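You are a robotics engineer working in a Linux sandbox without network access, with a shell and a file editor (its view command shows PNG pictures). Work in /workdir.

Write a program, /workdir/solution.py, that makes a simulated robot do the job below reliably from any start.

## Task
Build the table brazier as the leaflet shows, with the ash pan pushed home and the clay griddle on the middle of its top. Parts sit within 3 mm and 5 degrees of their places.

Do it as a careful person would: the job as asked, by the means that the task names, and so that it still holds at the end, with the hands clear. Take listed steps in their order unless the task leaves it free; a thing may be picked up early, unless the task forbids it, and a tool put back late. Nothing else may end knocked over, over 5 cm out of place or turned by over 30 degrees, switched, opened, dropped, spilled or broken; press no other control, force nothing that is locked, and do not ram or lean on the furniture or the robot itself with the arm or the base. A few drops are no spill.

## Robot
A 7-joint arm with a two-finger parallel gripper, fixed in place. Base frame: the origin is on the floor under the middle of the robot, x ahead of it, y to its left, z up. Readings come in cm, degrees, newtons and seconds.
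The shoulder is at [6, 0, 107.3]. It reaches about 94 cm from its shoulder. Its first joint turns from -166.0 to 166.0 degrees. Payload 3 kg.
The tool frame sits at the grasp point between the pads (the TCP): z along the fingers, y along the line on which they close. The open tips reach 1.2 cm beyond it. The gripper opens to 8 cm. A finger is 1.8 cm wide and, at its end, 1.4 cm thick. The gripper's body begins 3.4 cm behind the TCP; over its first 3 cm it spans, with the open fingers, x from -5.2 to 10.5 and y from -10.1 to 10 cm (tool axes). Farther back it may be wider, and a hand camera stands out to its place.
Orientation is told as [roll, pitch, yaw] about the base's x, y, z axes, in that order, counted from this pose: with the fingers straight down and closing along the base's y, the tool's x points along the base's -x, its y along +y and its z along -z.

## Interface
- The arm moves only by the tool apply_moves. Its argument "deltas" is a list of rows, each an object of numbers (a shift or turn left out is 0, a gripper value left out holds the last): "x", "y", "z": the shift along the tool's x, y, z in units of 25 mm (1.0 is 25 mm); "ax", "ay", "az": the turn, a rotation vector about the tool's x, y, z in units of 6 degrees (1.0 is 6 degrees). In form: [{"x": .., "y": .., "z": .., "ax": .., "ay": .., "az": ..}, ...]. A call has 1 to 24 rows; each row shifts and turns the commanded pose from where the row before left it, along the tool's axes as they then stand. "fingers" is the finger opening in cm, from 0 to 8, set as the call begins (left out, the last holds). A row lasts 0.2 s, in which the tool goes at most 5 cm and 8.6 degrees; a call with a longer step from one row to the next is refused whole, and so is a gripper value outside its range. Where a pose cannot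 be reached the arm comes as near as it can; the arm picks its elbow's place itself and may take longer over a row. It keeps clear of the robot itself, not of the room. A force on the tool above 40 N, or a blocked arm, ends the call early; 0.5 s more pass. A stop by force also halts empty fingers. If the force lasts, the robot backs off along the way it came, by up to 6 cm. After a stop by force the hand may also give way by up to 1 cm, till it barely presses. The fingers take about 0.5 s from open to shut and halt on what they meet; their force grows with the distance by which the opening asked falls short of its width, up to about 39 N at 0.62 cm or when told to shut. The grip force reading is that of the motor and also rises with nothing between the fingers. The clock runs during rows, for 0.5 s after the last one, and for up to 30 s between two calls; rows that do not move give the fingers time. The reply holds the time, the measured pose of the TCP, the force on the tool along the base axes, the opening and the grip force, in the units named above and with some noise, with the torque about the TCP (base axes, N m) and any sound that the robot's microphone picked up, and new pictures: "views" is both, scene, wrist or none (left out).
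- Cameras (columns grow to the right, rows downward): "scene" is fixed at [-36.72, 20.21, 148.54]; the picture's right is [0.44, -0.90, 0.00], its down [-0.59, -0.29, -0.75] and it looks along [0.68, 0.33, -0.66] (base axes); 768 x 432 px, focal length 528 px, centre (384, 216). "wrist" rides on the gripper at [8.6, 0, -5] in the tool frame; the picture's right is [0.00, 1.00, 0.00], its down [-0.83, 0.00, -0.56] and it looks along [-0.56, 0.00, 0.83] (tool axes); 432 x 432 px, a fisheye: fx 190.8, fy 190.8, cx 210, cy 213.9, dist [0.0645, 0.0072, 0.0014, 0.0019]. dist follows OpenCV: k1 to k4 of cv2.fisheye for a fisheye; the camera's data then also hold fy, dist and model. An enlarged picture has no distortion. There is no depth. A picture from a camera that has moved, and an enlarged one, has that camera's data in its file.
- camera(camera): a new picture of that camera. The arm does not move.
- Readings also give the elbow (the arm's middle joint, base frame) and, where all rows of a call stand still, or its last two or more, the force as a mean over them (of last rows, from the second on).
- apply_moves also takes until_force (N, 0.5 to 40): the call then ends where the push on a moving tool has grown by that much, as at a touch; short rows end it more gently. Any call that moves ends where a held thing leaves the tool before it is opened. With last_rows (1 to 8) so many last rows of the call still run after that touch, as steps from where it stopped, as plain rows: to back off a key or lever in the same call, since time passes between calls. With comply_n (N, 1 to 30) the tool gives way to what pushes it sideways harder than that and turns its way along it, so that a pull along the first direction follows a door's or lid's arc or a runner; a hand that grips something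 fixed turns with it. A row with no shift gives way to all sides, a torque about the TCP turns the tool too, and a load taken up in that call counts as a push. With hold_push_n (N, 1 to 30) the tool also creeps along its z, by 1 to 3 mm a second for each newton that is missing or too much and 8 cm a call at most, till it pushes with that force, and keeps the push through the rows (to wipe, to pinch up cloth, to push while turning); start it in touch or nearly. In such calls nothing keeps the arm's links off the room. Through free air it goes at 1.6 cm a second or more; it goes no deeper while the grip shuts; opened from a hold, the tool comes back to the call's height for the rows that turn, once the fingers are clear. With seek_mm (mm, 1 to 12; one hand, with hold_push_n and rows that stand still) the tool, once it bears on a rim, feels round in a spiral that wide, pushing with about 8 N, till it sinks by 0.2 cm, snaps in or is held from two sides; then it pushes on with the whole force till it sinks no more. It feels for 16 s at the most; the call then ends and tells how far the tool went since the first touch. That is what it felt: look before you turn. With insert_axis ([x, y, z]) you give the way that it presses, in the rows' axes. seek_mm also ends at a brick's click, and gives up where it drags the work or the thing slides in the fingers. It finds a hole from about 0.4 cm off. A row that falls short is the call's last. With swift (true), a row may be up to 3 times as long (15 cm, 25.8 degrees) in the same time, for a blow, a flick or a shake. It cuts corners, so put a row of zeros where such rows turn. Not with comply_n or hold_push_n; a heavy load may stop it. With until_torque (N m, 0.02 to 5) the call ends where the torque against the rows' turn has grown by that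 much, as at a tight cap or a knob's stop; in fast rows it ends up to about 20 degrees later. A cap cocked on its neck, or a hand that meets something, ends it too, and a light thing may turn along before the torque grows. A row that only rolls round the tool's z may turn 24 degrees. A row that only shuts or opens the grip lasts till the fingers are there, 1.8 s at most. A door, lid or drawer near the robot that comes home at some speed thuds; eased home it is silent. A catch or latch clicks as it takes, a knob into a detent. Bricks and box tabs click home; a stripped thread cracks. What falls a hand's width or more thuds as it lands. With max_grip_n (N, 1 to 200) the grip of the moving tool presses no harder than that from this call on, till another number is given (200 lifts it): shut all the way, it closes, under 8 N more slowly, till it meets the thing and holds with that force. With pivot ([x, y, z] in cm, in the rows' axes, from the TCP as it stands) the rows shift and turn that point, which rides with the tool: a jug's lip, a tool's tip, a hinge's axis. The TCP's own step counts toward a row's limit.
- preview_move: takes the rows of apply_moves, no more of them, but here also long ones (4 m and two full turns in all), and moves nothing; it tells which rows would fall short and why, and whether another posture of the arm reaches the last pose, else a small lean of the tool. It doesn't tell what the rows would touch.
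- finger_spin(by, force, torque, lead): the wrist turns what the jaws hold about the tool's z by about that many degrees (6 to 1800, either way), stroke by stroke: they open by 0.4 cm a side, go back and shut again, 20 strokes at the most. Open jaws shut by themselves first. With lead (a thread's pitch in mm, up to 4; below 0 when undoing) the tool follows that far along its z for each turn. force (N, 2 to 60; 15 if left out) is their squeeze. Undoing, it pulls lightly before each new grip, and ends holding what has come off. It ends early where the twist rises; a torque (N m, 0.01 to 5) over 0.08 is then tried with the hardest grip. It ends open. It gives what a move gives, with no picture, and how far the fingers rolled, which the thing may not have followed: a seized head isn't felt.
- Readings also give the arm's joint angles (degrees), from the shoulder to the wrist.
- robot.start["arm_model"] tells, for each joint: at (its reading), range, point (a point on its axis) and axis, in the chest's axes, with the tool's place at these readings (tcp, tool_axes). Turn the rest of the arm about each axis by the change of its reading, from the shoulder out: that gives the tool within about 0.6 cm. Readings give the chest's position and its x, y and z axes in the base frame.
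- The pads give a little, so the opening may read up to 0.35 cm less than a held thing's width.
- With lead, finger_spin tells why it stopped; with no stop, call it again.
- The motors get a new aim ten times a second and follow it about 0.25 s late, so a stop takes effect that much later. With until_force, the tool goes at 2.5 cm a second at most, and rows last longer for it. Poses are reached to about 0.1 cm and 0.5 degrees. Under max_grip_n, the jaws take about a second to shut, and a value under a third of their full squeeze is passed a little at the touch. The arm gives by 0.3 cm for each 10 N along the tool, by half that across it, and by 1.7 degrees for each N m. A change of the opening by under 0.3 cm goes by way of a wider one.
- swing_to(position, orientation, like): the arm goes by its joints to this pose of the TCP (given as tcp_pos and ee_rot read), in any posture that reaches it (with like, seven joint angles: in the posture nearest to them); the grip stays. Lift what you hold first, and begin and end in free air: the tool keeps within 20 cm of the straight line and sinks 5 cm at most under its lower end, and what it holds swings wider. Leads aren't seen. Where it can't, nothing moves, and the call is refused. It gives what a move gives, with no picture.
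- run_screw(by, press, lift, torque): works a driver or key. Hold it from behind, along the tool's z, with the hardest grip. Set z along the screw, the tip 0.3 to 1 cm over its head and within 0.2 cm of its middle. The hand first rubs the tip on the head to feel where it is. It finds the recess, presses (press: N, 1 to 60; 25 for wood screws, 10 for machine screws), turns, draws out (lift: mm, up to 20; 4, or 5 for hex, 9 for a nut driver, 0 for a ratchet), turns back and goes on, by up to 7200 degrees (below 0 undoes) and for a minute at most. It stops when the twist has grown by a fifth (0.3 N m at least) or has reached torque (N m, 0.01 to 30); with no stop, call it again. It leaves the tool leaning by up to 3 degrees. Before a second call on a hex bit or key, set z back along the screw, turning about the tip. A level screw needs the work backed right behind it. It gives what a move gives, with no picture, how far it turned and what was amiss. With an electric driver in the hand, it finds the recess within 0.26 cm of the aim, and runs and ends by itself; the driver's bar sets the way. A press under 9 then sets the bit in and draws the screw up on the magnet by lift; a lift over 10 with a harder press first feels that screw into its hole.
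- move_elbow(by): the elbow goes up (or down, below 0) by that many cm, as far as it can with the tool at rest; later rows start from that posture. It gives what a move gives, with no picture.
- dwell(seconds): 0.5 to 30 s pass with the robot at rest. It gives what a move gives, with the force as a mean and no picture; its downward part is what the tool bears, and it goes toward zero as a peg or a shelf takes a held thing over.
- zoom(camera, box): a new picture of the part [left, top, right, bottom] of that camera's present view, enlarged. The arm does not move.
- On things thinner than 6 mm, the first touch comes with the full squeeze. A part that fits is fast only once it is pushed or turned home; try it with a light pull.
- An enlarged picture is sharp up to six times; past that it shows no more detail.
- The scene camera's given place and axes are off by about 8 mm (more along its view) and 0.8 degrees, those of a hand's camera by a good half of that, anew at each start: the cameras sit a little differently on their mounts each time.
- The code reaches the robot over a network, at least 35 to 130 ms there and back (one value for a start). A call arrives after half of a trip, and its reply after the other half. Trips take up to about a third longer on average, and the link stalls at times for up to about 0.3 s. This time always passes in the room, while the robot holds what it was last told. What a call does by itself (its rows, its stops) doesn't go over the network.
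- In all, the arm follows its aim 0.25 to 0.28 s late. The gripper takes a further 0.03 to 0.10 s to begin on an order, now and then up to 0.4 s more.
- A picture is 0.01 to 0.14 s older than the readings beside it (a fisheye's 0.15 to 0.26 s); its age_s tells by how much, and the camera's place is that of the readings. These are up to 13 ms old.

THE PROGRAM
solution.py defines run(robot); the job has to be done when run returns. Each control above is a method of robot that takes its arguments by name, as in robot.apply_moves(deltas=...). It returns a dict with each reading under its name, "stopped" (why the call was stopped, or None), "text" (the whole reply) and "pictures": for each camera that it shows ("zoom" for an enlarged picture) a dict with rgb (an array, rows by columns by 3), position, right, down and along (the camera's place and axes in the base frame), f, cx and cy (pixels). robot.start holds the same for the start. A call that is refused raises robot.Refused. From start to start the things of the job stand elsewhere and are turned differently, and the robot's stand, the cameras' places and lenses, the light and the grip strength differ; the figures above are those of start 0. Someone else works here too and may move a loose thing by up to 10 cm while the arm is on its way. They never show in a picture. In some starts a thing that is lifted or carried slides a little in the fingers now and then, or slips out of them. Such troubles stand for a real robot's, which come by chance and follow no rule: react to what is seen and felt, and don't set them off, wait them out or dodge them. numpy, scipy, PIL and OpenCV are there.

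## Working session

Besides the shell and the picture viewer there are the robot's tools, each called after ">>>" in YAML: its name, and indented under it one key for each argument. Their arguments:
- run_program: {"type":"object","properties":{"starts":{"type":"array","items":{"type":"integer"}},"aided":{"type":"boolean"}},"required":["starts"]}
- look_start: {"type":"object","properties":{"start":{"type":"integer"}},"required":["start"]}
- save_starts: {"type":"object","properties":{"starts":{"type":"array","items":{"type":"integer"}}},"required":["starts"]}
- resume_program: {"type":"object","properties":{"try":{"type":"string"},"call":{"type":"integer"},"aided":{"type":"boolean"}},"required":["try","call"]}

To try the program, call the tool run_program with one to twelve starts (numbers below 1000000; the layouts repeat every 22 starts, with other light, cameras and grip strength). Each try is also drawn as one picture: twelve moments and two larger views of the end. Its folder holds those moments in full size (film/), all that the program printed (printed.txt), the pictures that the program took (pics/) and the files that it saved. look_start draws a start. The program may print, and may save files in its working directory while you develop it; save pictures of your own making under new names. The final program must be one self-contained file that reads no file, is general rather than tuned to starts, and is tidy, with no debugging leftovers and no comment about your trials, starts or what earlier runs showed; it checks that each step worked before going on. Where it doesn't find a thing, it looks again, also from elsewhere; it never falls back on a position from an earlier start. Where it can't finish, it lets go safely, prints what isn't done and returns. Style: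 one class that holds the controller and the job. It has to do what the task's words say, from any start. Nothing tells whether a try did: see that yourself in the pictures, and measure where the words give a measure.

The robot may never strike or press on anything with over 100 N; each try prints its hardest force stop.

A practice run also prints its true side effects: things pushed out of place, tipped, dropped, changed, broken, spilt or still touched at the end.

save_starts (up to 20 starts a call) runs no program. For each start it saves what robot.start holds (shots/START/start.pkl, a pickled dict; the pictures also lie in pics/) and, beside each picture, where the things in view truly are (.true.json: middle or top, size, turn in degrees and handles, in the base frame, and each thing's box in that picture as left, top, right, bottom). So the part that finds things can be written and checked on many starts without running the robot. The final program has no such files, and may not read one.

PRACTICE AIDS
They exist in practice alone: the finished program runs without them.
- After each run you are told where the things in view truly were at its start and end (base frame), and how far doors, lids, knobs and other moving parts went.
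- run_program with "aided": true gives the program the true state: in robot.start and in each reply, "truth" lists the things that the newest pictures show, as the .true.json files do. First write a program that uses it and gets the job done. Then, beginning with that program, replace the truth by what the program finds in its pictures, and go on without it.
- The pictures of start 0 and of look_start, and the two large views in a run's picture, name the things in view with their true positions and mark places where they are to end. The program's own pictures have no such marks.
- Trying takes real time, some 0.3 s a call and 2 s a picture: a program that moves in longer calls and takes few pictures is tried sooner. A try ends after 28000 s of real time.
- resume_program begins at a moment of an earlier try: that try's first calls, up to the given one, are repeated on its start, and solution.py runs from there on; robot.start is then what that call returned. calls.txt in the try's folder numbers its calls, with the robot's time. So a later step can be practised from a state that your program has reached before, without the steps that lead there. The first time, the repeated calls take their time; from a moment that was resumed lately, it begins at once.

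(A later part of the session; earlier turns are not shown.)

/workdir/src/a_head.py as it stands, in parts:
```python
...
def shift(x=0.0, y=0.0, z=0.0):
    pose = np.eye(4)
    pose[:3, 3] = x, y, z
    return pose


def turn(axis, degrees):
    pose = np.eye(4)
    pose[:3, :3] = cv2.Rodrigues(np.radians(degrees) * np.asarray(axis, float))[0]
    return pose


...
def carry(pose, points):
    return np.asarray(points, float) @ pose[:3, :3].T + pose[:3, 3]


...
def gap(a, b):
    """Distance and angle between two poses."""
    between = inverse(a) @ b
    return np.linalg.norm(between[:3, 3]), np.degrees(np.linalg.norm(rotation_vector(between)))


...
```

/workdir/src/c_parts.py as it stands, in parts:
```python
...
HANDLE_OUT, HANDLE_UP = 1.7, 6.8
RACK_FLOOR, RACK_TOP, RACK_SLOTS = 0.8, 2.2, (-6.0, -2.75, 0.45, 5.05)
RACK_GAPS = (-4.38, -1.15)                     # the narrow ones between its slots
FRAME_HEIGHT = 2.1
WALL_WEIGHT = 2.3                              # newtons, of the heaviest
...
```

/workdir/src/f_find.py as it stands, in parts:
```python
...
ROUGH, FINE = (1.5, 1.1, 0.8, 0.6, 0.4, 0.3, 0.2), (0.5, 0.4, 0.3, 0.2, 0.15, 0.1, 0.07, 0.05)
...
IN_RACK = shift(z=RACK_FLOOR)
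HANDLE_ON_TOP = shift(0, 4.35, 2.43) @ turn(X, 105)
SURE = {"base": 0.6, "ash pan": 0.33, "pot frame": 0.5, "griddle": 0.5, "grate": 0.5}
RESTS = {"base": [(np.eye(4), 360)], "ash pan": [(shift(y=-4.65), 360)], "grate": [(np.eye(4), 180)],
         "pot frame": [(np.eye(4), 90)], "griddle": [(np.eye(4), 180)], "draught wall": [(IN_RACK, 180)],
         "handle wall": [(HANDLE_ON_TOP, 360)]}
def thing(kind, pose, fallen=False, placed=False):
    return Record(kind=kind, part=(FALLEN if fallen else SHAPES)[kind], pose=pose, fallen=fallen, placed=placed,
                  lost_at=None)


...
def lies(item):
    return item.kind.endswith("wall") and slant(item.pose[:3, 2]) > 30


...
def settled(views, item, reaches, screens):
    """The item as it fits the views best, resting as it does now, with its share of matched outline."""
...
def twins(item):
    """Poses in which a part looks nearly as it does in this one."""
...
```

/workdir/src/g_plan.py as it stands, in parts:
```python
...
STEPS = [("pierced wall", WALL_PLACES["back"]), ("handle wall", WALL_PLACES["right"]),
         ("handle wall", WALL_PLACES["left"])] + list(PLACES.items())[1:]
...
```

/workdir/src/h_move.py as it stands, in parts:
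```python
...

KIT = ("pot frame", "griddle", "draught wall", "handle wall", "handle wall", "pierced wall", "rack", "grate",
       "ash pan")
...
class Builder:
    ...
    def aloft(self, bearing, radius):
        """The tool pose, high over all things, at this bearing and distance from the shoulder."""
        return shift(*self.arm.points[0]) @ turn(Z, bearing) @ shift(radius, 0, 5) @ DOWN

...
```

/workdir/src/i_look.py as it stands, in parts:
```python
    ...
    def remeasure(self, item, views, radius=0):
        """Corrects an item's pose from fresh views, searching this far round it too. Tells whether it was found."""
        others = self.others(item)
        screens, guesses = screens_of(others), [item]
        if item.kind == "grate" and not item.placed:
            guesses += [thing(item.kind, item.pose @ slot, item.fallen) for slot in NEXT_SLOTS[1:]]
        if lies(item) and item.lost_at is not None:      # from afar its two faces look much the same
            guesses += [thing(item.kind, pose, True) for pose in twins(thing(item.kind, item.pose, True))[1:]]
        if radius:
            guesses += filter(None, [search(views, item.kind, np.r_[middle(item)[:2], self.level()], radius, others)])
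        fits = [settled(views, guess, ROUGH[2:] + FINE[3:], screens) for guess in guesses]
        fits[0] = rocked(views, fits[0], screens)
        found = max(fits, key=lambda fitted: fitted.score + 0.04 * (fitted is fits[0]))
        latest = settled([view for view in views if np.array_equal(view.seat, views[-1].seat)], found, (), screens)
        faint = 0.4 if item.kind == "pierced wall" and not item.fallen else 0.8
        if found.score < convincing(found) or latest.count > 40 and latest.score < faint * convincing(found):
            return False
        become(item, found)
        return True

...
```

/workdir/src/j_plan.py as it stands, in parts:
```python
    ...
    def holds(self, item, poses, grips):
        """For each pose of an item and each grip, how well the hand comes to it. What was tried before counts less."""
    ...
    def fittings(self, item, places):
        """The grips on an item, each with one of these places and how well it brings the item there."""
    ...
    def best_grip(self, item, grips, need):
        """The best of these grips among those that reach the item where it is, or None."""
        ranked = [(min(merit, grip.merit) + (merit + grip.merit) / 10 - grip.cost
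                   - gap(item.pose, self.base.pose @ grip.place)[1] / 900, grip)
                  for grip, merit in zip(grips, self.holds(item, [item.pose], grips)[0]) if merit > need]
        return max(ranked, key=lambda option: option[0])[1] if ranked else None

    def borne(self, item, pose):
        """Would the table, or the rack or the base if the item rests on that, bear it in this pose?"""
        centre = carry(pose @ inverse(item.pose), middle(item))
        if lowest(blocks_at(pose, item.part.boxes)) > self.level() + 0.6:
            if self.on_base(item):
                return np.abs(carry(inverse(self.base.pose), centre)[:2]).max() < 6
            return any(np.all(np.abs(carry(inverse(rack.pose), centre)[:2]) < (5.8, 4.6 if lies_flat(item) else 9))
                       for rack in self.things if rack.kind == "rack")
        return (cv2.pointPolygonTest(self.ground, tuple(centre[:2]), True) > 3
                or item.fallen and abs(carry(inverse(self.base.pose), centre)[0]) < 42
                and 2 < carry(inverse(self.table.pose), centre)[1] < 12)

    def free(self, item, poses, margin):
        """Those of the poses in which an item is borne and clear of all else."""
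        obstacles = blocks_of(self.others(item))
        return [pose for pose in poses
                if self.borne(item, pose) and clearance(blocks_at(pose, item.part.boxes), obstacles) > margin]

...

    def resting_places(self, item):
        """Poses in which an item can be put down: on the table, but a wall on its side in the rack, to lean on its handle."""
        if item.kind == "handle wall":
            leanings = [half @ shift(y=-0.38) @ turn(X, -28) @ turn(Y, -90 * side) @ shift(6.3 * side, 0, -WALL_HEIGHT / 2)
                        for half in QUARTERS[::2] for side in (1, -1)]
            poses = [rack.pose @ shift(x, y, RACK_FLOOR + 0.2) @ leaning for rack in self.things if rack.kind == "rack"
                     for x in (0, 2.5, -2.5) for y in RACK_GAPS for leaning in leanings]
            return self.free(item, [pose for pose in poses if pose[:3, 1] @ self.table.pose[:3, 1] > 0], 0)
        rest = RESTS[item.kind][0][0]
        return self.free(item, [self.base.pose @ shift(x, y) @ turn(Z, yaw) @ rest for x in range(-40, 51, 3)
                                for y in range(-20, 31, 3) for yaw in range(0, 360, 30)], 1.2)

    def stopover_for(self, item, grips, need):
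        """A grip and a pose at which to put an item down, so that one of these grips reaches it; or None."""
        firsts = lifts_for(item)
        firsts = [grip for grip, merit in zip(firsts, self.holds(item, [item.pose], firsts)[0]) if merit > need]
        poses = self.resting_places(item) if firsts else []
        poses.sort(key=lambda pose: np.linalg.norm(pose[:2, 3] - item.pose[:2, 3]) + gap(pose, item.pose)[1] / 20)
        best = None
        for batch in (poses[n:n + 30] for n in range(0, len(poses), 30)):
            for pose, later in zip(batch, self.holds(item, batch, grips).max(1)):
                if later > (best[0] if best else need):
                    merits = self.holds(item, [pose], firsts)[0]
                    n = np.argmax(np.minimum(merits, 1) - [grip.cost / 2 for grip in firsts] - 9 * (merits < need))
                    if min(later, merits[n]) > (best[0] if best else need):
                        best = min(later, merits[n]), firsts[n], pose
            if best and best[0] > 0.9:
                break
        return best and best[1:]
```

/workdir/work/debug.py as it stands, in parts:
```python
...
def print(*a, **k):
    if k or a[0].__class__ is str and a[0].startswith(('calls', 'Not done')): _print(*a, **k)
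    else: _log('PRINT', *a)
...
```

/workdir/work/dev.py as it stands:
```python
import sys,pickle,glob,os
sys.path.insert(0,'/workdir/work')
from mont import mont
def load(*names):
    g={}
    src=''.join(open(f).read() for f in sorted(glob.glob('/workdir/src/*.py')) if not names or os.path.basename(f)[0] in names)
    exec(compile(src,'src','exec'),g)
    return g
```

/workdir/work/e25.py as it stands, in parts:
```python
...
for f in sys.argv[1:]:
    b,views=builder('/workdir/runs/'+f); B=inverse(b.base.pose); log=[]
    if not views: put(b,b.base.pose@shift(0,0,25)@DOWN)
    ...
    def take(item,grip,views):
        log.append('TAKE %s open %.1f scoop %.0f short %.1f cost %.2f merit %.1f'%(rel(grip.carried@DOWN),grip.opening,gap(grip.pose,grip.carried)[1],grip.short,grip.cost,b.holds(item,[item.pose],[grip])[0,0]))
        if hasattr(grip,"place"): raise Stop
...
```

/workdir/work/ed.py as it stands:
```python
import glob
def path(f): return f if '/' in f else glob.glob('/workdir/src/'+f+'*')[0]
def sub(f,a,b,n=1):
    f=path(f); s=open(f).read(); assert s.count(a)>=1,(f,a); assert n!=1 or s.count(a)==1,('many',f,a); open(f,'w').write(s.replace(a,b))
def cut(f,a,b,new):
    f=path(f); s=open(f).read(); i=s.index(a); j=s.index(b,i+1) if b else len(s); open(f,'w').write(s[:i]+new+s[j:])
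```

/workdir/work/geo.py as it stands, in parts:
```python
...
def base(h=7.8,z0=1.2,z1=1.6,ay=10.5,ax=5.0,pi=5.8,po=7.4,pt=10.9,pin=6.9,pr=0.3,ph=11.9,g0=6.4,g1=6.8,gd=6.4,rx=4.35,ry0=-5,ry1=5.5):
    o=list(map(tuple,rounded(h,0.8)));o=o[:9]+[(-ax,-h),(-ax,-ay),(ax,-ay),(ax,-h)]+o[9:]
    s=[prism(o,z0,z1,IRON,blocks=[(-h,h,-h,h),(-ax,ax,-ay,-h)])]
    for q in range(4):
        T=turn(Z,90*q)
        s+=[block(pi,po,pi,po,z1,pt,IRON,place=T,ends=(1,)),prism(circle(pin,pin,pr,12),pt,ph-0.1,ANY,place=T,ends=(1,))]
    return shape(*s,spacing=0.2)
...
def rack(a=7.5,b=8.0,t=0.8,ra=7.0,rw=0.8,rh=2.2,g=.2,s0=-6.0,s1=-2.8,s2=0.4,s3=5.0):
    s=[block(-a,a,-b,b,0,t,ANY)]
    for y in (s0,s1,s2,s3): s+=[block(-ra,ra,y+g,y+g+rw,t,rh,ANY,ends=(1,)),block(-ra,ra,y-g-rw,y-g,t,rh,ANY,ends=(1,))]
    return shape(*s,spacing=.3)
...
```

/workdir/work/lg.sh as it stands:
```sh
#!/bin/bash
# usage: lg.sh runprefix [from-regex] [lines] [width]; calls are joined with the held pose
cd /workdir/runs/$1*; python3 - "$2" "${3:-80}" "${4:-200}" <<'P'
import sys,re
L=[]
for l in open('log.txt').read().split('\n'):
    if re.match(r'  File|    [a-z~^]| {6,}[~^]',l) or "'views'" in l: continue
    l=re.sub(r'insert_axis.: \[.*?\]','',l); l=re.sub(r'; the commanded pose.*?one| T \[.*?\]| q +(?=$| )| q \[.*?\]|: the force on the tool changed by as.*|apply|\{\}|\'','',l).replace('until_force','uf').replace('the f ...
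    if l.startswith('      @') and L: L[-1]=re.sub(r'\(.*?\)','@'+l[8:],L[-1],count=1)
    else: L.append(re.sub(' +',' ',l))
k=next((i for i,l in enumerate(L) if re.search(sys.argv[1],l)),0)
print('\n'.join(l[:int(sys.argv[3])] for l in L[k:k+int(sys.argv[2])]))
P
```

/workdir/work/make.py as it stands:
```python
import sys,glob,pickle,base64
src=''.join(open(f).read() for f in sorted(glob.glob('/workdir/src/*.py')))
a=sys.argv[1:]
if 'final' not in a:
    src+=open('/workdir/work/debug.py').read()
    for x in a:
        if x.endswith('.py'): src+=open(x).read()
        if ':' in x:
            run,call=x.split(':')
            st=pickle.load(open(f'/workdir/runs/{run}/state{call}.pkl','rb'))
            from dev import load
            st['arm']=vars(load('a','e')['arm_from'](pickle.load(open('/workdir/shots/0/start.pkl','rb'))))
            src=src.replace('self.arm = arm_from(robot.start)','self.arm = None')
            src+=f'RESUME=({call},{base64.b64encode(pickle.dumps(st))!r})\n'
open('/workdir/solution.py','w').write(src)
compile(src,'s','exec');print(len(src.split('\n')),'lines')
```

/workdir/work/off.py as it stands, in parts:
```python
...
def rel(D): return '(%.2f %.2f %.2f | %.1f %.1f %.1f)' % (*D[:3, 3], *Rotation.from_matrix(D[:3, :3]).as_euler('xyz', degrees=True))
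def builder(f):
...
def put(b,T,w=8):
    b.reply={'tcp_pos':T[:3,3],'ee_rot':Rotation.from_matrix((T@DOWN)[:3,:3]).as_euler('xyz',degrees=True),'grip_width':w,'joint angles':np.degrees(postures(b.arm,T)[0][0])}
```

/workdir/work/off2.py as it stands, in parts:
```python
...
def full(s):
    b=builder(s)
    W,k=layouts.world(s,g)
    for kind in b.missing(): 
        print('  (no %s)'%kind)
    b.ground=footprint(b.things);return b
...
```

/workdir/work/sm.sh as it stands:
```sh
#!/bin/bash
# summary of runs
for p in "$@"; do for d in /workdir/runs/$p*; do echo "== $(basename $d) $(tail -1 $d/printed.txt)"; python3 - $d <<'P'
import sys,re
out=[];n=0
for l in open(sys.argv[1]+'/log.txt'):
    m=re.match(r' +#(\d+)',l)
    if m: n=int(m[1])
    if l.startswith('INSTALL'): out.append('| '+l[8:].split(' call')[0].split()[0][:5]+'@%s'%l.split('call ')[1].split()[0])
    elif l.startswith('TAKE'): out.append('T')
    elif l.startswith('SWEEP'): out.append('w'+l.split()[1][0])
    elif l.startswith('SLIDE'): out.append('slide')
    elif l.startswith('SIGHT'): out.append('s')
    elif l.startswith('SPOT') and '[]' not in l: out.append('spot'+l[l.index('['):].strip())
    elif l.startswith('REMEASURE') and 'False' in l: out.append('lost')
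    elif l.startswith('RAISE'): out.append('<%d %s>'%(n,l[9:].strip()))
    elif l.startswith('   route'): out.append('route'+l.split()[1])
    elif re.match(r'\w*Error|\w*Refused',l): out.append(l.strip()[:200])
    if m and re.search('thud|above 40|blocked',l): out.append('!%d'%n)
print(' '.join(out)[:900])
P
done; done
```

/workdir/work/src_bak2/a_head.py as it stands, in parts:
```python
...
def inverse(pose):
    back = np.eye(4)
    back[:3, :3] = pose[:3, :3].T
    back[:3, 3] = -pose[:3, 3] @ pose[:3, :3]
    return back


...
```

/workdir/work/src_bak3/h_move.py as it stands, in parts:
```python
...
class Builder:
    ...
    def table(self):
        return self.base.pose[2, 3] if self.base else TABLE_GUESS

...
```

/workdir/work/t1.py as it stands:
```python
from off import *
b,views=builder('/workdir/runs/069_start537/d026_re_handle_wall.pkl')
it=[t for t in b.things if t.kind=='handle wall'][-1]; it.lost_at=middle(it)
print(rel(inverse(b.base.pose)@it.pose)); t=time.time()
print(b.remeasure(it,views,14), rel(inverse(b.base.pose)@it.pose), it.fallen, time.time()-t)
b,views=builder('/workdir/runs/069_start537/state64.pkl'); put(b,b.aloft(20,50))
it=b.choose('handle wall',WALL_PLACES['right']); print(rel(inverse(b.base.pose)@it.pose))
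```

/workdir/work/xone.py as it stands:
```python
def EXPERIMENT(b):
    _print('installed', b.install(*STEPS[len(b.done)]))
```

```bash
cd /workdir; work/lg.sh 056 'TAKE handle wall \(.* -1.77 3.68' 40 200 | grep -v BASE | cut -c1-170; grep -h "REMEASURE rack" runs/056*/log.txt | head -2
```

```text
TAKE handle wall (-2.13 -1.77 3.68 | -90.0 0.0 155.0) open 2.2 scoop 0 short 0.0
 #135 t338.9 14 {fingers: 2.2} (18.54 13.85 8.94 | -16.0 24.2 -58.6) F [0.0, 0.4, 0.9] w 2.19 0.1 
REMEASURE handle wall True (19.57 17.35 0.14 | -75.3 -0.1 128.0) change (-0.00 -0.01 0.01 | 0.0 -0.0 0.0) err [-0. 0.1 -0.1] tilt 75/76 d004_re_handle_wall
 #138 t342.4 3 {uf: 6} (18.57 13.57 5.32 | -16.4 24.2 -59.2) F [0.0, 0.2, 0.4] w 2.19 0.1
 #139 t344.4 7 {uf: 5} (18.49 13.82 2.72 | -16.5 24.2 -59.2) F [-0.2, 0.9, -0.3] w 2.19 0.1 
 #140 t346.1 4 {fingers: 0.0} (18.48 13.82 2.71 | -16.3 24.3 -59.1) F [-0.07, -0.05, 0.34] w 0.29 21.9
 #141 t347.9 6 {uf: 15} @(19.66 17.34 3.07 | -75.1 0.1 127.8) F [0.6, -0.3, -2.0] w 0.29 21.0
 #142 t349.2 3 (18.52 13.80 5.64 | -16.4 24.1 -59.2) F [-0.12, -0.1, -2.14] w 0.29 21.4
SIGHT handle wall base (0.00 0.00 0.00 | -0.0 0.0 0.0) item (19.60 17.30 2.94 | -75.0 2.3 128.4) from grip (-0.06 -0.04 -0.08 | 0.0 -2.5 0.0) [0.96/161] err [-0.1 0. -0. 
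 #144 t355.8 24 (23.07 3.54 13.12 | -5.1 -19.0 57.2) F [-0.4, -0.5, -2.5] w 0.29 22.1 
 #145 t357.8 7 (23.62 -4.55 12.14 | 0.2 -34.7 90.1) F [-0.1, -0.1, -3.5] w 0.29 21.9 
 #146 t359.7 6 {uf: 6} @(20.19 -4.09 7.12 | -90.0 62.0 -89.7) F [0.4, 0.2, -2.5] w 0.29 22.2
 #147 t362.7 11 {uf: 4} @(20.15 -4.09 6.40 | -90.1 62.0 -89.9) F [1.5, 0.4, -3.9] w 0.29 22.4 STOP 11
 #148 t364.1 3 {fingers: 2.2} (23.76 -4.61 9.15 | 0.2 -34.6 90.0) F [-0.04, 0.09, -0.58] w 2.19 0.0
 #149 t367.1 5 {uf: 10} (23.77 -4.96 14.60 | 0.2 -34.6 90.0) F [0.4, 0.6, -0.3] w 2.19 0.0
ROUND call 149
 #150 t370.8 12 (20.11 -4.96 19.15 | 0.1 -20.0 15.1) F [0.4, -0.1, 0.6] w 2.19 0.0 
 #153 t374.5 9 (24.58 -4.87 19.62 | -0.3 -5.2 75.1) F [0.9, -0.3, 0.4] w 2.19 0.0 
REMEASURE handle wall True (20.43 1.53 2.34 | -91.2 -7.1 -84.5) change (1.16 6.90 0.47 | -0.6 -5.1 -69.1) err [-0.1 0. -0. ] tilt 91/91 d006_re_handle_wall
 #156 t392.0 16 (26.76 0.31 14.95 | -0.2 10.3 -41.9) F [-0.3, -0.8, 0.2] w 2.19 0.1 
 #159 t397.1 17 (24.72 0.81 15.10 | -0.2 -4.9 78.4) F [-0.1, 1.2, -0.5] w 2.19 0.0 
REMEASURE handle wall True (20.43 1.51 2.31 | -91.0 -7.0 -84.5) change (0.01 0.03 0.00 | 0.2 -0.0 0.1) err [-0.1 0. -0. ] tilt 91/91 d007_re_handle_wall
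TAKE handle wall (0.00 -1.50 3.68 | -90.0 0.0 180.0) open 2.2 scoop 0 short 0.0
 #162 t408.8 4 {fingers: 2.2} (24.26 2.01 9.70 | 1.0 7.2 95.3) F [-0.4, 0.3, 0.0] w 2.19 0.0
REMEASURE handle wall True (20.43 1.51 2.27 | -90.8 -6.9 -84.5) change (-0.01 0.04 0.00 | 0.2 0.0 0.1) err [-0. 0. -0.] tilt 91/91 d008_re_handle_wall
 #165 t412.4 3 {uf: 6} (24.16 2.22 6.24 | 1.0 7.2 95.6) F [-0.3, -0.3, 0.5] w 2.19 0.1
 #166 t414.4 7 {uf: 5} (24.09 2.11 3.68 | 1.0 7.2 95.6) F [-0.3, 0.4, 0.9] w 2.19 0.1 
 #167 t416.1 4 {fingers: 0.0} (24.09 2.12 3.70 | 0.9 7.1 95.6) F [-0.23, 0.0, 0.18] w 0.29 22.4
 #168 t417.9 6 {uf: 15} @(20.30 1.47 5.31 | -91.1 -7.0 -84.3) F [-0.9, 0.3, -2.7] w 0.29 22.5
 #169 t419.1 3 (24.02 2.11 6.72 | 1.1 7.2 95.6) F [-0.05, 0.22, -2.6] w 0.29 21.5
SIGHT handle wall base (0.00 0.00 0.00 | -0.0 0.0 0.0) item (20.33 1.47 5.23 | -91.0 -6.7 -84.3) from grip (0.08 -0.04 0.02 | 0.0 -0.5 0.0) [0.95/159] err [-0. -0. -0.1] 
 #171 t423.5 13 (23.66 -7.73 10.28 | -0.5 62.3 89.7) F [0.1, 0.7, -1.4] w 0.29 22.0 
 #172 t425.5 7 {uf: 6} @(20.04 -9.21 7.05 | -89.7 -61.8 -90.0) F [0.8, -0.6, -2.8] w 0.29 21.9 
 #173 t428.2 10 {uf: 4} @(20.01 -9.18 6.45 | -89.8 -61.7 -89.9) F [0.1, -0.7, -0.3] w 0.29 21.7 STOP 10
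 #174 t429.7 3 {fingers: 2.2} (23.69 -7.72 7.10 | -0.2 62.2 90.0) F [0.07, 0.08, -0.14] w 2.18 0.0
 #175 t432.6 5 {uf: 10} (23.68 -7.03 12.51 | -0.2 62.2 90.0) F [0.3, 0.4, -1.1] w 2.18 0.1
ROUND call 175
 #176 t437.8 20 (23.95 -8.62 19.41 | -0.0 -4.7 -49.3) F [0.7, -0.2, -0.7] w 2.18 0.0 
 #179 t444.5 24 (23.08 -7.51 19.47 | -0.1 10.2 130.7) F [0.6, 0.8, -0.1] w 2.18 0.1 
REMEASURE handle wall True (19.99 -9.36 6.24 | -89.8 -57.3 -89.6) change (-0.23 0.33 -0.04 | 0.3 -0.0 4.7) err [-0.1 0. -0. ] tilt 90/90 d010_re_handle_wall
```

```bash
cd /workdir/work; cat e25.py; cat > e4.py <<'E'
from ed import *
cut('j','''    def resting_places(self, item):''','''    def stopover_for''','''    def resting_places(self, item):
        """Poses in which an item can be put down: on the table, and a wall also across the rack, with its ledge up."""
        rest = LEDGE_ON_TOP if item.kind == "handle wall" else RESTS[item.kind][0][0]
        poses = [self.base.pose @ shift(x, y) @ turn(Z, yaw) @ rest for x in range(-40, 51, 3)
                 for y in range(-20, 31, 3) for yaw in range(0, 360, 30)]
        if item.kind == "handle wall":
            poses += [rack.pose @ shift(x, y, RACK_TOP + 0.1) @ turn(Z, yaw) @ rest for rack in self.things if rack.kind == "rack"
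                      for x, y in product((-3, 0, 3), repeat=2) for yaw in range(15, 360, 30)]
        return self.free(item, poses, 0.05 if item.kind == "handle wall" else 1.2)

''')
sub('f','''HANDLE_ON_TOP = shift(0, 4.35, 2.43) @ turn(X, 105)
''','''HANDLE_ON_TOP, LEDGE_ON_TOP = shift(0, 4.35, 2.43) @ turn(X, 105), shift(0, -4.35, 0.14) @ turn(X, -75.3)
''')
E
python3 e4.py; cat > t2.py <<'E'
from off import *
for f in ['074_start537/state178.pkl','056_start400/state1[23]*.pkl']:
    b,views=builder('/workdir/runs/'+f); put(b,b.aloft(20,50))
    it=[t for t in b.things if t.kind=='handle wall' and t.fallen][-1]
    if '074' in f: it.pose=b.base.pose@shift(25,-3.77,2.34)@turn(Z,88.5)@turn(X,-75.3)
    print(f,rel(inverse(b.base.pose)@it.pose),b.done)
    place=STEPS[len(b.done)][1]
    grips=[g for g in b.fittings(it,[place]) if g.merit>0.3 and not g.short]
    t=time.time(); P=b.resting_places(it); print(len(grips),len(P),time.time()-t)
    P=P[::7]
    M=b.holds(it,P,grips); print(time.time()-t)
    for n in np.argsort(-M.max(1))[:14]:
        g=grips[M[n].argmax()]; print(rel(inverse(b.base.pose)@P[n]),'%.2f'%M[n].max(),'open',g.opening,'scoop %.0f'%gap(g.pose,g.carried)[1], (M[n]>0.3).sum())
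E
python3 t2.py
```

```text
from off import *
# e25.py RUN/stateN.pkl : what the planner would do
for f in sys.argv[1:]:
    b,views=builder('/workdir/runs/'+f); B=inverse(b.base.pose); log=[]
    if not views: put(b,b.base.pose@shift(0,0,25)@DOWN)
    kind,place=STEPS[len(b.done)]; b.ground=footprint(b.ground,b.things)
    it=b.choose(kind,place); print(f,[(rel(B@t.pose),t is it) for t in b.things if t.kind==kind])
    class Stop(Exception): pass
    def take(item,grip,views):
        log.append('TAKE %s open %.1f scoop %.0f short %.1f cost %.2f merit %.1f'%(rel(grip.carried@DOWN),grip.opening,gap(grip.pose,grip.carried)[1],grip.short,grip.cost,b.holds(item,[item.pose],[grip])[0,0]))
        if hasattr(grip,"place"): raise Stop
    def slide(item,press,off,views): log.append('SLIDE %s %s at %s'%((B[:3,:3]@off).round(1),'shove'*(press.way is not None),rel(B@press.pose@DOWN))); item.pose=dragged(item,press,off-unit(off)*LAG*(press.way is None))
    def put_down(pose): log.append('PUT '+rel(B@pose)); it.pose=pose; it.fallen=True
    b.take,b.slide,b.put_down=take,slide,put_down; t=time.time()
    try:
        for _ in range(3): b.advance(it,place,[])
    except Stop: pass
    except RuntimeError as e: log.append(str(e))
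    print('   %.0fs'%(time.time()-t),*log,flush=True)
074_start537/state178.pkl (25.00 -3.77 2.34 | -75.3 0.0 88.5) ['pierced wall', 'handle wall']
48 578 0.8541684150695801
2.0375373363494873
(-42.17 -13.23 0.14 | -75.3 -0.0 -150.0) 1.02 open 5 scoop 30 7
(16.70 -9.42 2.45 | -75.3 0.0 -14.3) 1.01 open 5 scoop 30 5
(-37.00 -6.65 0.14 | -75.3 0.0 180.0) 0.57 open 5 scoop 30 8
(-33.23 -11.83 0.14 | -75.3 -0.0 120.0) 0.57 open 5 scoop 30 6
(-37.77 -11.83 0.14 | -75.3 0.0 -120.0) 0.50 open 5 scoop 30 1
(-31.00 -9.65 0.14 | -75.3 0.0 180.0) 0.48 open 3 scoop 15 12
(23.89 -8.21 2.45 | -75.3 0.0 45.7) 0.29 open 5 scoop 30 0
(13.74 -12.46 2.45 | -75.3 0.0 -14.3) 0.29 open 5 scoop 30 0
(-40.00 -3.65 0.14 | -75.3 0.0 180.0) -0.04 open 5 scoop 30 0
(10.56 -4.17 2.45 | -75.3 0.0 -104.3) -0.08 open 5 scoop 30 0
(-31.82 -4.23 0.14 | -75.3 0.0 150.0) -0.08 open 5 scoop 30 0
(-41.35 -17.00 0.14 | -75.3 0.0 -90.0) -0.15 open 5 scoop 30 0
(-29.65 -17.00 0.14 | -75.3 0.0 90.0) -0.18 open 1.4 scoop 0 0
(-27.23 -8.83 0.14 | -75.3 -0.0 120.0) -0.25 open 5 scoop 30 0
056_start400/state1[23]*.pkl (21.47 16.48 0.19 | -75.8 0.6 117.4) ['pierced wall', 'handle wall']
44 426 0.846245527267456
1.9719879627227783
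(2.82 -13.23 0.14 | -75.3 0.0 -150.0) 1.50 open 1.4 scoop 0 22
(-42.17 -10.23 0.14 | -75.3 0.0 -150.0) 0.86 open 5 scoop 30 5
(2.00 -9.65 0.14 | -75.3 0.0 180.0) 0.55 open 5 scoop 30 8
(-1.00 -9.65 0.14 | -75.3 0.0 180.0) 0.55 open 5 scoop 30 5
(-34.00 -9.65 0.14 | -75.3 0.0 180.0) 0.55 open 5 scoop 30 20
(-37.00 -9.65 0.14 | -75.3 0.0 180.0) 0.55 open 5 scoop 30 26
(2.83 -10.23 0.14 | -75.3 0.0 -150.0) 0.49 open 1.4 scoop 0 8
(19.58 -5.53 2.47 | -75.3 0.0 45.4) 0.29 open 5 scoop 30 0
(22.58 -5.51 2.47 | -75.3 0.0 45.4) 0.29 open 5 scoop 30 0
(21.41 -9.64 2.47 | -75.3 0.0 -14.6) 0.21 open 5 scoop 30 0
(12.28 -1.37 2.47 | -75.3 -0.0 -104.6) -0.08 open 5 scoop 30 0
(-40.77 -8.82 0.14 | -75.3 0.0 -120.0) -0.14 open 5 scoop 30 0
(15.28 -1.35 2.47 | -75.3 -0.0 -104.6) -1.32 open 5 scoop 30 0
(9.65 13.00 0.14 | -75.3 0.0 -90.0) -1.33 open 5 scoop 30 0
```

```bash
cd /workdir/work; cat > e5.py <<'E'
from ed import *
cut('j','''    def resting_places(self, item):''','''    def stopover_for''','''    def resting_places(self, item):
        """Poses in which an item can be put down. A wall is laid on its handle: also on the rack or along the table's edge."""
        spots = [self.base.pose @ shift(x, y) for x in range(-40, 51, 3) for y in range(-20, 31, 3)]
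        rest, margin = RESTS[item.kind][0][0], 1.2
        if item.kind == "handle wall":
            spots += [self.table.pose @ shift(x, 2.2) for x in range(-40, 41, 4)]
            spots += [rack.pose @ shift(x, y, RACK_TOP + 0.1) for rack in self.things if rack.kind == "rack"
                      for x, y in product((-3, 0, 3), repeat=2)]
            rest, margin = ON_HANDLE, 0.05
        return self.free(item, [spot @ turn(Z, yaw) @ rest for spot in spots for yaw in range(0, 360, 30)], margin)

''')
sub('f','''HANDLE_ON_TOP, LEDGE_ON_TOP = shift(0, 4.35, 2.43) @ turn(X, 105), shift(0, -4.35, 0.14) @ turn(X, -75.3)
''','''HANDLE_ON_TOP, ON_HANDLE = shift(0, 4.35, 2.43) @ turn(X, 105), shift(0, -7, 0.14) @ turn(X, -75.3)
''')
sub('j','''        return (cv2.pointPolygonTest(self.ground, tuple(centre[:2]), True) > 3
''','''        if item.kind == "handle wall" and pose[2, 1] < -0.5:
            centre = min(centre, carry(pose, (0, HANDLE_OUT, HANDLE_UP)), key=self.table.pose[:3, 1].dot)
        return (cv2.pointPolygonTest(self.ground, tuple(centre[:2]), True) > 3
''')
sub('c','''RACK_GAPS = (-4.38, -1.15)                     # the narrow ones between its slots
''','')
E
python3 e5.py; cat > t2.py <<'E'
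from off import *
for f in ['074_start537/state178.pkl','056_start400/state1[23]*.pkl']:
    b,views=builder('/workdir/runs/'+f); put(b,b.aloft(20,50))
    it=[t for t in b.things if t.kind=='handle wall' and t.fallen][-1]
    if '074' in f: it.pose=b.base.pose@shift(25,-3.77,2.34)@turn(Z,88.5)@turn(X,-75.3)
    print(f,rel(inverse(b.base.pose)@it.pose),b.done, rel(inverse(b.base.pose)@b.table.pose))
    place=STEPS[len(b.done)][1]
    grips=[g for g in b.fittings(it,[place]) if g.merit>0.3 and not g.short]
    t=time.time(); r=b.stopover_for(it,grips,0.3); print(time.time()-t, rel(inverse(b.base.pose)@r[1]))
    it.pose=r[1]; g=b.best_grip(it,grips,0.3); print(b.holds(it,[it.pose],[g]),'open',g.opening,'scoop %.0f'%gap(g.pose,g.carried)[1])
E
python3 t2.py; python3 make.py 074_start537:178 xone.py
```

```text
074_start537/state178.pkl (25.00 -3.77 2.34 | -75.3 0.0 88.5) ['pierced wall', 'handle wall'] (0.05 -18.98 0.01 | -0.0 0.0 0.1)
6.809447288513184 (-29.90 -13.33 0.15 | -75.3 -0.0 120.1)
[[0.6672589]] open 5 scoop 30
056_start400/state1[23]*.pkl (21.47 16.48 0.19 | -75.8 0.6 117.4) ['pierced wall', 'handle wall'] (0.08 -18.87 0.04 | -0.0 0.0 0.1)
5.242176055908203 (10.00 -20.00 0.14 | -75.3 0.0 -90.0)
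[[1.5]] open 2.6 scoop 0
2294 lines
```

```bash
cd /workdir/work; cat > t3.py <<'E'
from off import *
for f in ['074_start537/state178.pkl','056_start400/state1[23]*.pkl']:
    b,views=builder('/workdir/runs/'+f); put(b,b.aloft(20,50))
    print(carry(inverse(b.base.pose),np.c_[np.reshape(b.ground,(-1,2)),np.full(len(b.ground),74)])[:,:2].round().astype(int).tolist())
    print([(t.kind,rel(inverse(b.base.pose)@t.pose)) for t in b.things if t.kind in('rack','draught wall')])
E
python3 t3.py
```

```text
[[43, 9], [43, 9], [41, 18], [41, 19], [24, 35], [23, 35], [22, 35], [20, 35], [-12, 35], [-17, 35], [-18, 35], [-18, 35], [-30, 19], [-30, 19], [-30, 17], [-30, 14], [-30, 5], [-30, 5], [-30, 4], [-27, -10], [-27, -10], [-27, -10], [-26, -10], [-26, -11], [-26, -11], [-26, -11], [-26, -11], [-26, -12], [-26, -12], [-25, -12], [-25, -12], [-25, -13], [-25, -13], [-25, -13], [-25, -13], [-24, -14], [-24, -14], [-24, -14], [-24, -14], [-23, -14], [-23, -14], [-23, -15], [-23, -15], [-22, -15], [-22, -15], [-22, -15], [-22, -15], [-21, -15], [-21, -15], [-21, -15], [-21, -16], [-20, -16], [-20, -16], [-20, -16], [-19, -16], [-19, -16], [-19, -16], [10, -16], [14, -16], [21, -16], [25, -16], [25, -16], [37, -12], [40, -8]]
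[('draught wall', '(17.93 -14.32 0.81 | 0.5 0.0 0.3)'), ('rack', '(17.81 -8.20 0.01 | 0.0 0.0 0.7)')]
[[40, -9], [40, -9], [40, -9], [39, 18], [39, 18], [24, 35], [23, 36], [-8, 35], [-9, 35], [-17, 35], [-18, 35], [-18, 35], [-30, 19], [-30, 19], [-30, 17], [-30, 16], [-30, 13], [-30, 5], [-30, 5], [-29, -8], [-29, -8], [-29, -8], [-28, -8], [-28, -9], [-28, -9], [-28, -9], [-28, -10], [-28, -10], [-28, -10], [-28, -10], [-28, -11], [-27, -11], [-27, -11], [-27, -11], [-27, -12], [-27, -12], [-27, -12], [-26, -12], [-26, -12], [-26, -13], [-26, -13], [-26, -13], [-25, -13], [-25, -13], [-25, -14], [-25, -14], [-24, -14], [-24, -14], [-24, -14], [-24, -14], [-23, -14], [-23, -14], [-23, -14], [-22, -15], [-22, -15], [17, -23], [17, -23]]
[('draught wall', '(19.55 -11.47 0.83 | -0.7 0.0 0.1)'), ('rack', '(19.51 -5.45 0.03 | -0.0 0.0 0.4)')]
```

```bash
cd /workdir/work; cat > e5.py <<'E'
from ed import *
cut('j','''        return (cv2.pointPolygonTest(self.ground''','''    def free(''','''        depth = carry(inverse(self.table.pose), centre)[1]
        return depth > 2 and (cv2.pointPolygonTest(self.ground, tuple(centre[:2]), True) > 3
                              or item.fallen and depth < 12 and abs(carry(inverse(self.base.pose), centre)[0]) < 42)

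''')
E
python3 e5.py; python3 t2.py; python3 make.py 074_start537:178 xone.py
```

```text
074_start537/state178.pkl (25.00 -3.77 2.34 | -75.3 0.0 88.5) ['pierced wall', 'handle wall'] (0.05 -18.98 0.01 | -0.0 0.0 0.1)
6.7925965785980225 (-29.90 -13.33 0.15 | -75.3 -0.0 120.1)
[[0.6672589]] open 5 scoop 30
056_start400/state1[23]*.pkl (21.47 16.48 0.19 | -75.8 0.6 117.4) ['pierced wall', 'handle wall'] (0.08 -18.87 0.04 | -0.0 0.0 0.1)
6.277530193328857 (-32.43 -10.67 0.18 | -75.3 -0.0 150.1)
[[0.49218177]] open 3 scoop 15
2294 lines
```

>>> resume_program:
  try: "074_start537"
  call: 178

```text
start 537: the program ran to its end; ended at 511 s after 27 calls; force stops 0; side effects: none; picture: runs/075_start537/film.png
truly, at the start (base frame, cm): pierced wall middle [41.3, 39.5, 79.3], turned 1.0 degrees; handle wall middle [40.8, 59.4, 75.5], turned 157.0 degrees; handle wall middle [41.3, 47.4, 79.3], turned 1.0 degrees; draught wall middle [41.4, 36.2, 79.3], turned 1.0 degrees; ash pan middle [58.5, 45.9, 75.7], turned 10.0 degrees; fire grate middle [59.1, 63.6, 75.5], turned 9.0 degrees; pot frame middle [1.0, 62.5, 75.0], turned 0.0 degrees; clay griddle middle [4.8, 43.1, 75.5], turned 87.0 degrees; wall rack middle [41.3, 42.3, 75.1], turned 1.0 degrees
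truly, at the end (base frame, cm): pierced wall middle [23.5, 57.1, 80.3], turned 0.0 degrees; handle wall middle [23.2, 50.7, 77.3], turned 90.0 degrees; handle wall middle [36.9, 50.0, 76.3], turned -41.0 degrees; draught wall middle [41.4, 36.2, 79.3], turned 0.0 degrees; ash pan middle [58.5, 45.9, 75.7], turned 10.0 degrees; fire grate middle [59.1, 63.6, 75.5], turned 9.0 degrees; pot frame middle [1.0, 62.5, 75.0], turned 0.0 degrees; clay griddle middle [4.8, 43.1, 75.5], turned 87.0 degrees; brazier base middle [23.5, 49.2, 79.9], turned 0.0 degrees; wall rack middle [41.3, 42.3, 75.1], turned 0.0 degrees; brazier leaflet middle [26.5, 80.4, 87.3], turned 0.0 degrees
installed False
calls 205 t 511.0 real 96 cpu 57
```

```bash
cd /workdir; work/sm.sh 075;  work/lg.sh 075 'INSTALL' 400 190 | grep -v BASE | grep -E "^[A-Z]|thud" | head -30
```

```text
== 075_start537 calls 205 t 511.0 real 96 cpu 57
| handl@179 <187 advance the hand cannot get at the handle wall> <191 advance the hand cannot get at the handle wall> <195 advance the hand cannot get at the handle wall> <199 advance the hand cannot get at the handle wall> <203 advance the hand cannot get at the handle wall>
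INSTALL handle wall call 179 cpu 1
ROUND call 179
REMEASURE handle wall True (16.36 2.96 2.58 | 89.8 -5.0 -40.8) change (1.05 10.49 8.32 | 5.4 48.3 -110.5) d001_re_handle_wall
REMEASURE handle wall True (16.37 2.96 2.55 | 90.4 -4.3 -40.8) change (0.00 -0.03 -0.00 | 0.7 0.0 -0.7) d002_re_handle_wall
RAISE in advance the hand cannot get at the handle wall
PRINT the hand cannot get at the handle wall
ROUND call 189
REMEASURE handle wall True (16.36 2.93 2.57 | 91.0 -4.0 -40.9) change (0.02 0.02 0.02 | 0.6 -0.1 -0.3) d003_re_handle_wall
RAISE in advance the hand cannot get at the handle wall
PRINT the hand cannot get at the handle wall
ROUND call 193
REMEASURE handle wall True (16.37 2.92 2.59 | 91.1 -4.0 -40.9) change (0.01 0.01 0.00 | 0.0 -0.0 0.0) d004_re_handle_wall
RAISE in advance the hand cannot get at the handle wall
PRINT the hand cannot get at the handle wall
ROUND call 197
REMEASURE handle wall True (16.34 2.93 2.57 | 91.0 -4.0 -40.9) change (-0.03 -0.02 0.01 | -0.0 -0.0 0.0) d005_re_handle_wall
RAISE in advance the hand cannot get at the handle wall
PRINT the hand cannot get at the handle wall
ROUND call 201
REMEASURE handle wall True (16.36 2.93 2.58 | 91.0 -4.0 -40.9) change (0.01 0.01 -0.01 | -0.0 -0.0 -0.0) d006_re_handle_wall
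RAISE in advance the hand cannot get at the handle wall
PRINT the hand cannot get at the handle wall
```

```bash
cd /workdir/work; cat > e6.py <<'E'
from ed import *
sub('i','''        if lies(item) and item.lost_at is not None:      # from afar its two faces look much the same
            guesses += [thing(item.kind, pose, True) for pose in twins(thing(item.kind, item.pose, True))[1:]]
''','')
sub('i','''        latest = settled([view''','''        if lies(found) and (item.lost_at is not None or found is not fits[0]):      # its two faces look much the same
            flipped = [settled(views, thing(item.kind, pose, True), ROUGH[2:] + FINE[3:], screens)
                       for pose in twins(thing(item.kind, found.pose, True))[1:]]
            found = max([found] + flipped, key=lambda fitted: fitted.score - 0.04 * (fitted is not found))
        latest = settled([view''')
E
python3 e6.py; python3 t1.py; python3 make.py 069_start537:58
```

```text
(16.61 2.98 2.51 | 90.3 -4.1 -41.2)
True (10.68 -3.80 2.43 | -89.3 -4.1 -41.2) True 2.480713367462158
(10.51 -3.93 2.24 | -86.9 -0.5 -41.7)
2294 lines
```

>>> resume_program:
  try: "069_start537"
  call: 58

```text
start 537: the program ran to its end; ended at 568 s after 151 calls; force stops 0; side effects: none; picture: runs/076_start537/film.png
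truly, at the start (base frame, cm): pierced wall middle [41.3, 39.5, 79.3], turned 1.0 degrees; handle wall middle [40.8, 59.4, 75.5], turned 157.0 degrees; handle wall middle [41.3, 47.4, 79.3], turned 1.0 degrees; draught wall middle [41.4, 36.2, 79.3], turned 1.0 degrees; ash pan middle [58.5, 45.9, 75.7], turned 10.0 degrees; fire grate middle [59.1, 63.6, 75.5], turned 9.0 degrees; pot frame middle [1.0, 62.5, 75.0], turned 0.0 degrees; clay griddle middle [4.8, 43.1, 75.5], turned 87.0 degrees; wall rack middle [41.3, 42.3, 75.1], turned 1.0 degrees
truly, at the end (base frame, cm): pierced wall middle [23.5, 57.1, 80.3], turned -1.0 degrees; handle wall middle [30.2, 50.4, 80.3], turned -90.0 degrees; handle wall middle [-7.2, 36.1, 75.5], turned 151.0 degrees; draught wall middle [41.4, 36.2, 79.3], turned 0.0 degrees; ash pan middle [58.5, 45.9, 75.7], turned 10.0 degrees; fire grate middle [59.1, 63.6, 75.5], turned 9.0 degrees; pot frame middle [1.0, 62.5, 75.0], turned 0.0 degrees; clay griddle middle [4.8, 43.1, 75.5], turned 87.0 degrees; hinge fork middle [-20.7, 42.5, 76.8], turned 0.0 degrees; column sleeve middle [-30.0, 43.5, 77.7], turned 0.0 degrees; ring bracket middle [-21.1, 52.6, 75.7], turned 4.0 degrees; brazier base middle [23.5, 49.2, 79.9], turned 0.0 degrees
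calls 209 t 567.8 real 286 cpu 81
```

```bash
cd /workdir; work/sm.sh 076;  work/lg.sh 076 'INSTALL' 400 170 | grep -v BASE | grep -E "^[A-Z]|thud" | head -30
```

```text
== 076_start537 calls 209 t 567.8 real 286 cpu 81
| handl@59 <71 advance the hand cannot get at the handle wall> T s s wT T s T s | handl@161 T <168 travel the arm did not arrive> route-0.7 T <178 travel the arm did not arrive> route-0.7 T <188 travel the arm did not arrive> route-0.7 T <198 travel the arm did not arrive> route-0.7 T <208 travel the arm did not arrive>
INSTALL handle wall call 59 cpu 0
AGAIN call 59
REMEASURE draught wall True (17.89 -14.33 0.82 | 0.6 0.0 0.1) change (0.01 -0.01 -0.00 | 0.0 0.0 -0.2) d001_re_draught_wall
REMEASURE handle wall True (15.75 4.99 2.41 | 105.8 0.1 157.3) change (-0.05 0.07 -0.16 | 1.0 0.2 -0.2) d002_re_handle_wall
REMEASURE rack True (17.79 -8.23 0.02 | 0.0 0.0 0.5) change (0.01 -0.08 0.00 | 0.0 -0.0 -0.1) d003_re_rack
FOUND handle wall 0.77 (10.48 -3.94 2.31 | -87.4 -0.6 -41.8) fallen True placed False d004_again
ROUND call 66
REMEASURE handle wall True (10.47 -3.87 2.40 | -87.7 -0.3 -41.9) change (-0.06 -0.09 0.05 | -0.3 0.1 0.3) d005_re_handle_wall
REMEASURE handle wall True (15.69 5.02 2.48 | 105.7 -0.0 157.4) change (0.07 0.07 -0.01 | -0.1 0.1 0.1) d006_re_handle_wall
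RAISE in advance the hand cannot get at the handle wall
PRINT the hand cannot get at the handle wall
ROUND call 73
REMEASURE handle wall True (15.68 5.02 2.47 | 105.0 0.1 157.4) change (0.01 -0.01 -0.01 | -0.6 0.0 -0.1) d007_re_handle_wall
REMEASURE handle wall True (10.45 -3.93 2.32 | -87.6 -0.8 -41.6) change (0.03 0.08 -0.05 | 0.1 -0.3 -0.6) d008_re_handle_wall
TAKE handle wall (-0.00 1.70 7.08 | -0.0 60.0 90.0) open 6.800000000000001 scoop 46 short 0.0
REMEASURE handle wall True (15.66 5.01 2.47 | 104.8 0.1 157.4) change (0.01 -0.00 -0.01 | -0.2 -0.0 -0.0) d009_re_handle_wall
SIGHT handle wall base (0.00 -0.00 0.00 | 0.0 0.0 -0.0) item (18.59 11.81 3.63 | 24.0 0.4 157.7) from grip (-0.18 0.03 0.23 | -0.1 5.8 -0.6) [0.84/185] d010_sight_handle_
SIGHT handle wall base (0.03 0.04 0.01 | 0.0 -0.0 0.0) item (-6.53 -0.15 11.91 | 13.0 -0.4 90.1) from grip (-0.33 0.00 0.38 | 0.2 6.0 -0.2) [0.94/185, 0.87/185, 0.93/57] 
SWEEP True (-6.47 -0.01 10.75 | 12.9 0.1 90.1)
ROUND call 106
REMEASURE handle wall True (10.43 -3.89 2.52 | -90.2 -4.2 -41.1) change (-0.05 -0.21 0.08 | -2.5 -0.7 -3.4) d012_re_handle_wall
TAKE handle wall (2.13 -1.77 3.68 | 90.0 0.0 25.0) open 2.2 scoop 0 short 0.0
REMEASURE handle wall True (10.42 -3.90 2.49 | -89.8 -4.3 -41.1) change (-0.01 0.04 -0.01 | 0.4 -0.0 -0.1) d013_re_handle_wall
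SIGHT handle wall base (0.00 0.00 0.00 | 0.0 0.0 0.0) item (10.57 -3.72 5.35 | -89.5 -4.4 -41.0) from grip (0.03 0.01 0.02 | -0.0 -0.3 0.1) [0.94/173] d014_sight_handle_w
ROUND call 134
REMEASURE handle wall True (-6.68 0.01 1.96 | -0.3 -0.1 90.0) change (0.01 0.08 0.16 | -0.3 -0.1 0.0) d015_re_handle_wall
TAKE handle wall (0.00 -0.00 8.30 | 0.0 -0.0 180.0) open 1.3 scoop 0 short 0.0
REMEASURE handle wall True (-6.62 0.01 1.82 | -0.0 -0.2 90.1) change (-0.00 -0.06 -0.14 | 0.3 -0.1 0.0) d016_re_handle_wall
SIGHT handle wall base (-0.03 -0.04 -0.02 | 0.0 -0.0 -0.1) item (6.55 -0.01 12.17 | 0.0 -0.0 -89.9) from grip (-0.05 -0.01 0.01 | 0.0 -0.3 0.1) [0.74/164, 0.71/164, 0.83/
ROUND call 158
```

```bash
cd /workdir; grep -A26 'INSTALL handle wall call 161' runs/076_start537/log.txt | sed -E 's/ F \[.*\] T \[[^]]*\] w [0-9.]+ [0-9.]+//' | cut -c1-260
```

```text
INSTALL handle wall call 161 cpu 46
ROUND call 161
   #162 t380.4 apply11 {} (-29.05 -12.75 13.88 | 0.1 9.6 50.6) q [97, -1, 8, 153, 14, 35, 43]  
   #163 t381.2 apply1 {'views': 'wrist'} (-29.00 -12.72 13.87 | 0.0 9.8 50.4) q   
   #165 t386.1 apply20 {} (-26.85 -13.03 13.62 | -0.1 -19.9 -159.4) q [93, -2, 7, 154, 35, 37, -130]  
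   #166 t386.9 apply1 {'views': 'wrist'} (-26.83 -13.04 13.63 | -0.0 -19.9 -159.6) q   
REMEASURE handle wall True (-28.30 -10.83 0.92 | -79.3 7.9 150.8) change (-0.09 -0.76 0.12 | -4.0 1.4 7.8)  d019_re_handle_wall
TAKE handle wall (-2.40 0.00 8.30 | 0.0 -0.0 0.0) open 3 scoop 15 short 0.0
   #168 t393.2 apply20 {'fingers': 3.0} (-28.47 -22.53 8.88 | 22.2 13.1 -174.7) q [99, 3, 14, 156, -8, 46, -63]  out of reach, approached as far as the arm can: row 7 (row 7: the arm would meet the robot's body; short by 1.1 cm and 7.0 degrees)
RAISE in travel the arm did not arrive
PRINT the arm did not arrive
   #169 t397.1 apply6 {'until_force': 10, 'fingers': 4.52} (-28.56 -22.63 12.87 | 22.0 13.1 -174.6) q   
   route -0.7 29
   #170 t417.2 apply18 {'until_force': 10} (-1.82 -5.08 38.27 | -0.1 0.0 71.5) q [17, -21, 48, 125, 16, 70, -13]  
   #171 t419.5 swing0 {'position': [21.72, 45.44, 112.22], 'orientation': [-0.1, 0.0, 71.1], 'like': [70.80668483037513, -13.685137737294188, 0.01821232688064436, 126.00226654019473, -0.00021161265763860603, 67.68369596570612, -0.006361603977612383]} (-1.85 -5
ROUND call 171
   #172 t422.8 apply11 {} (-28.72 -12.74 14.25 | -0.2 9.8 50.6) q [81, -2, 24, 153, 15, 36, 42]  
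   #173 t423.6 apply1 {'views': 'wrist'} (-28.69 -12.70 14.29 | -0.1 9.8 50.6) q   
   #175 t428.5 apply20 {} (-26.81 -13.09 14.06 | -0.4 -19.9 -159.6) q [81, -3, 19, 154, 36, 37, -131]  
   #176 t429.3 apply1 {'views': 'wrist'} (-26.81 -13.09 14.06 | -0.4 -19.9 -159.7) q   
REMEASURE handle wall True (-28.33 -10.85 0.89 | -79.3 7.8 150.9) change (0.02 0.03 0.03 | 0.1 -0.1 -0.1)  d020_re_handle_wall
TAKE handle wall (-2.40 0.00 8.30 | 0.0 -0.0 0.0) open 3 scoop 15 short 0.0
   #178 t435.8 apply20 {'fingers': 3.0} (-28.66 -22.61 9.37 | 22.1 12.5 -174.8) q [86, 2, 27, 157, -7, 46, -63]  out of reach, approached as far as the arm can: row 7 (row 7: the arm would meet the robot's body; short by 1.2 cm and 8.0 degrees)
RAISE in travel the arm did not arrive
PRINT the arm did not arrive
   #179 t439.3 apply5 {'until_force': 10, 'fingers': 4.53} (-28.70 -22.65 13.30 | 22.0 12.5 -174.7) q   
   route -0.7 31
```

```bash
cd /workdir; grep -c "robot's body" runs/0[4-7]*/log.txt | grep -v ":0" | tr '\n' ' '; echo; grep -h "robot's body" runs/06[239]*/log.txt | sed -E 's/ F \[.*\] T \[[^]]*\] w [0-9.]+ [0-9.]+//' | cut -c1-230 | awk 'NR<=8'; grep -c "out of reach" runs/06[239]*/log.txt | grep -v ":0" | tr '\n' ' '
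```

```text
runs/069_start538/log.txt:5 runs/069_start542/log.txt:9 runs/076_start537/log.txt:5 
   #181 t391.3 apply18 {'fingers': 0.0} (1.22 -15.40 16.46 | 6.8 -20.7 73.2) q [-122, 26, 117, 174, -51, 8, 15]  out of reach, approached as far as the arm can: row 14 (row 14: the arm would meet the robot's body; short by 0.3 cm 
   #186 t406.7 apply18 {'fingers': 0.0} (1.38 -15.57 16.43 | 6.3 -20.8 74.4) q [-123, 27, 117, 174, -51, 8, 14]  out of reach, approached as far as the arm can: row 15 (row 15: the arm would meet the robot's body; short by 1.5 cm 
   #191 t422.2 apply18 {'fingers': 0.0} (1.36 -15.55 16.44 | 7.4 -20.6 71.9) q [-122, 27, 116, 174, -51, 8, 15]  out of reach, approached as far as the arm can: row 14 (row 14: the arm would meet the robot's body; short by 0.4 cm 
   #196 t438.1 apply18 {'fingers': 0.0} (1.34 -15.49 16.42 | 6.1 -20.8 75.0) q [-123, 26, 117, 174, -51, 8, 13]  out of reach, approached as far as the arm can: row 15 (row 15: the arm would meet the robot's body; short by 1.4 cm 
   #201 t453.8 apply18 {'fingers': 0.0} (1.42 -15.56 16.38 | 6.5 -21.0 73.8) q [-123, 26, 117, 174, -51, 7, 14]  out of reach, approached as far as the arm can: row 15 (row 15: the arm would meet the robot's body; short by 1.4 cm 
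   #125 t277.7 apply5 {'until_force': 10} (-8.54 -0.04 13.64 | 0.1 87.6 -179.9) q  stopped in row 1: the arm was blocked (arm near the robot's body); the commanded pose is now the measured one 
   #126 t280.1 apply20 {} (-8.54 -0.04 13.65 | 0.1 87.6 -179.9) q [-36, -46, 128, 134, -66, 58, -24] stopped in row 1: the arm was blocked (arm near the robot's body); the commanded pose is now the measured one 
RAISE in travel the arm was stopped on its way (stopped in row 1: the arm was blocked (arm near the robot's body); the commanded pose is now the measured one)
runs/069_start538/log.txt:5 
```

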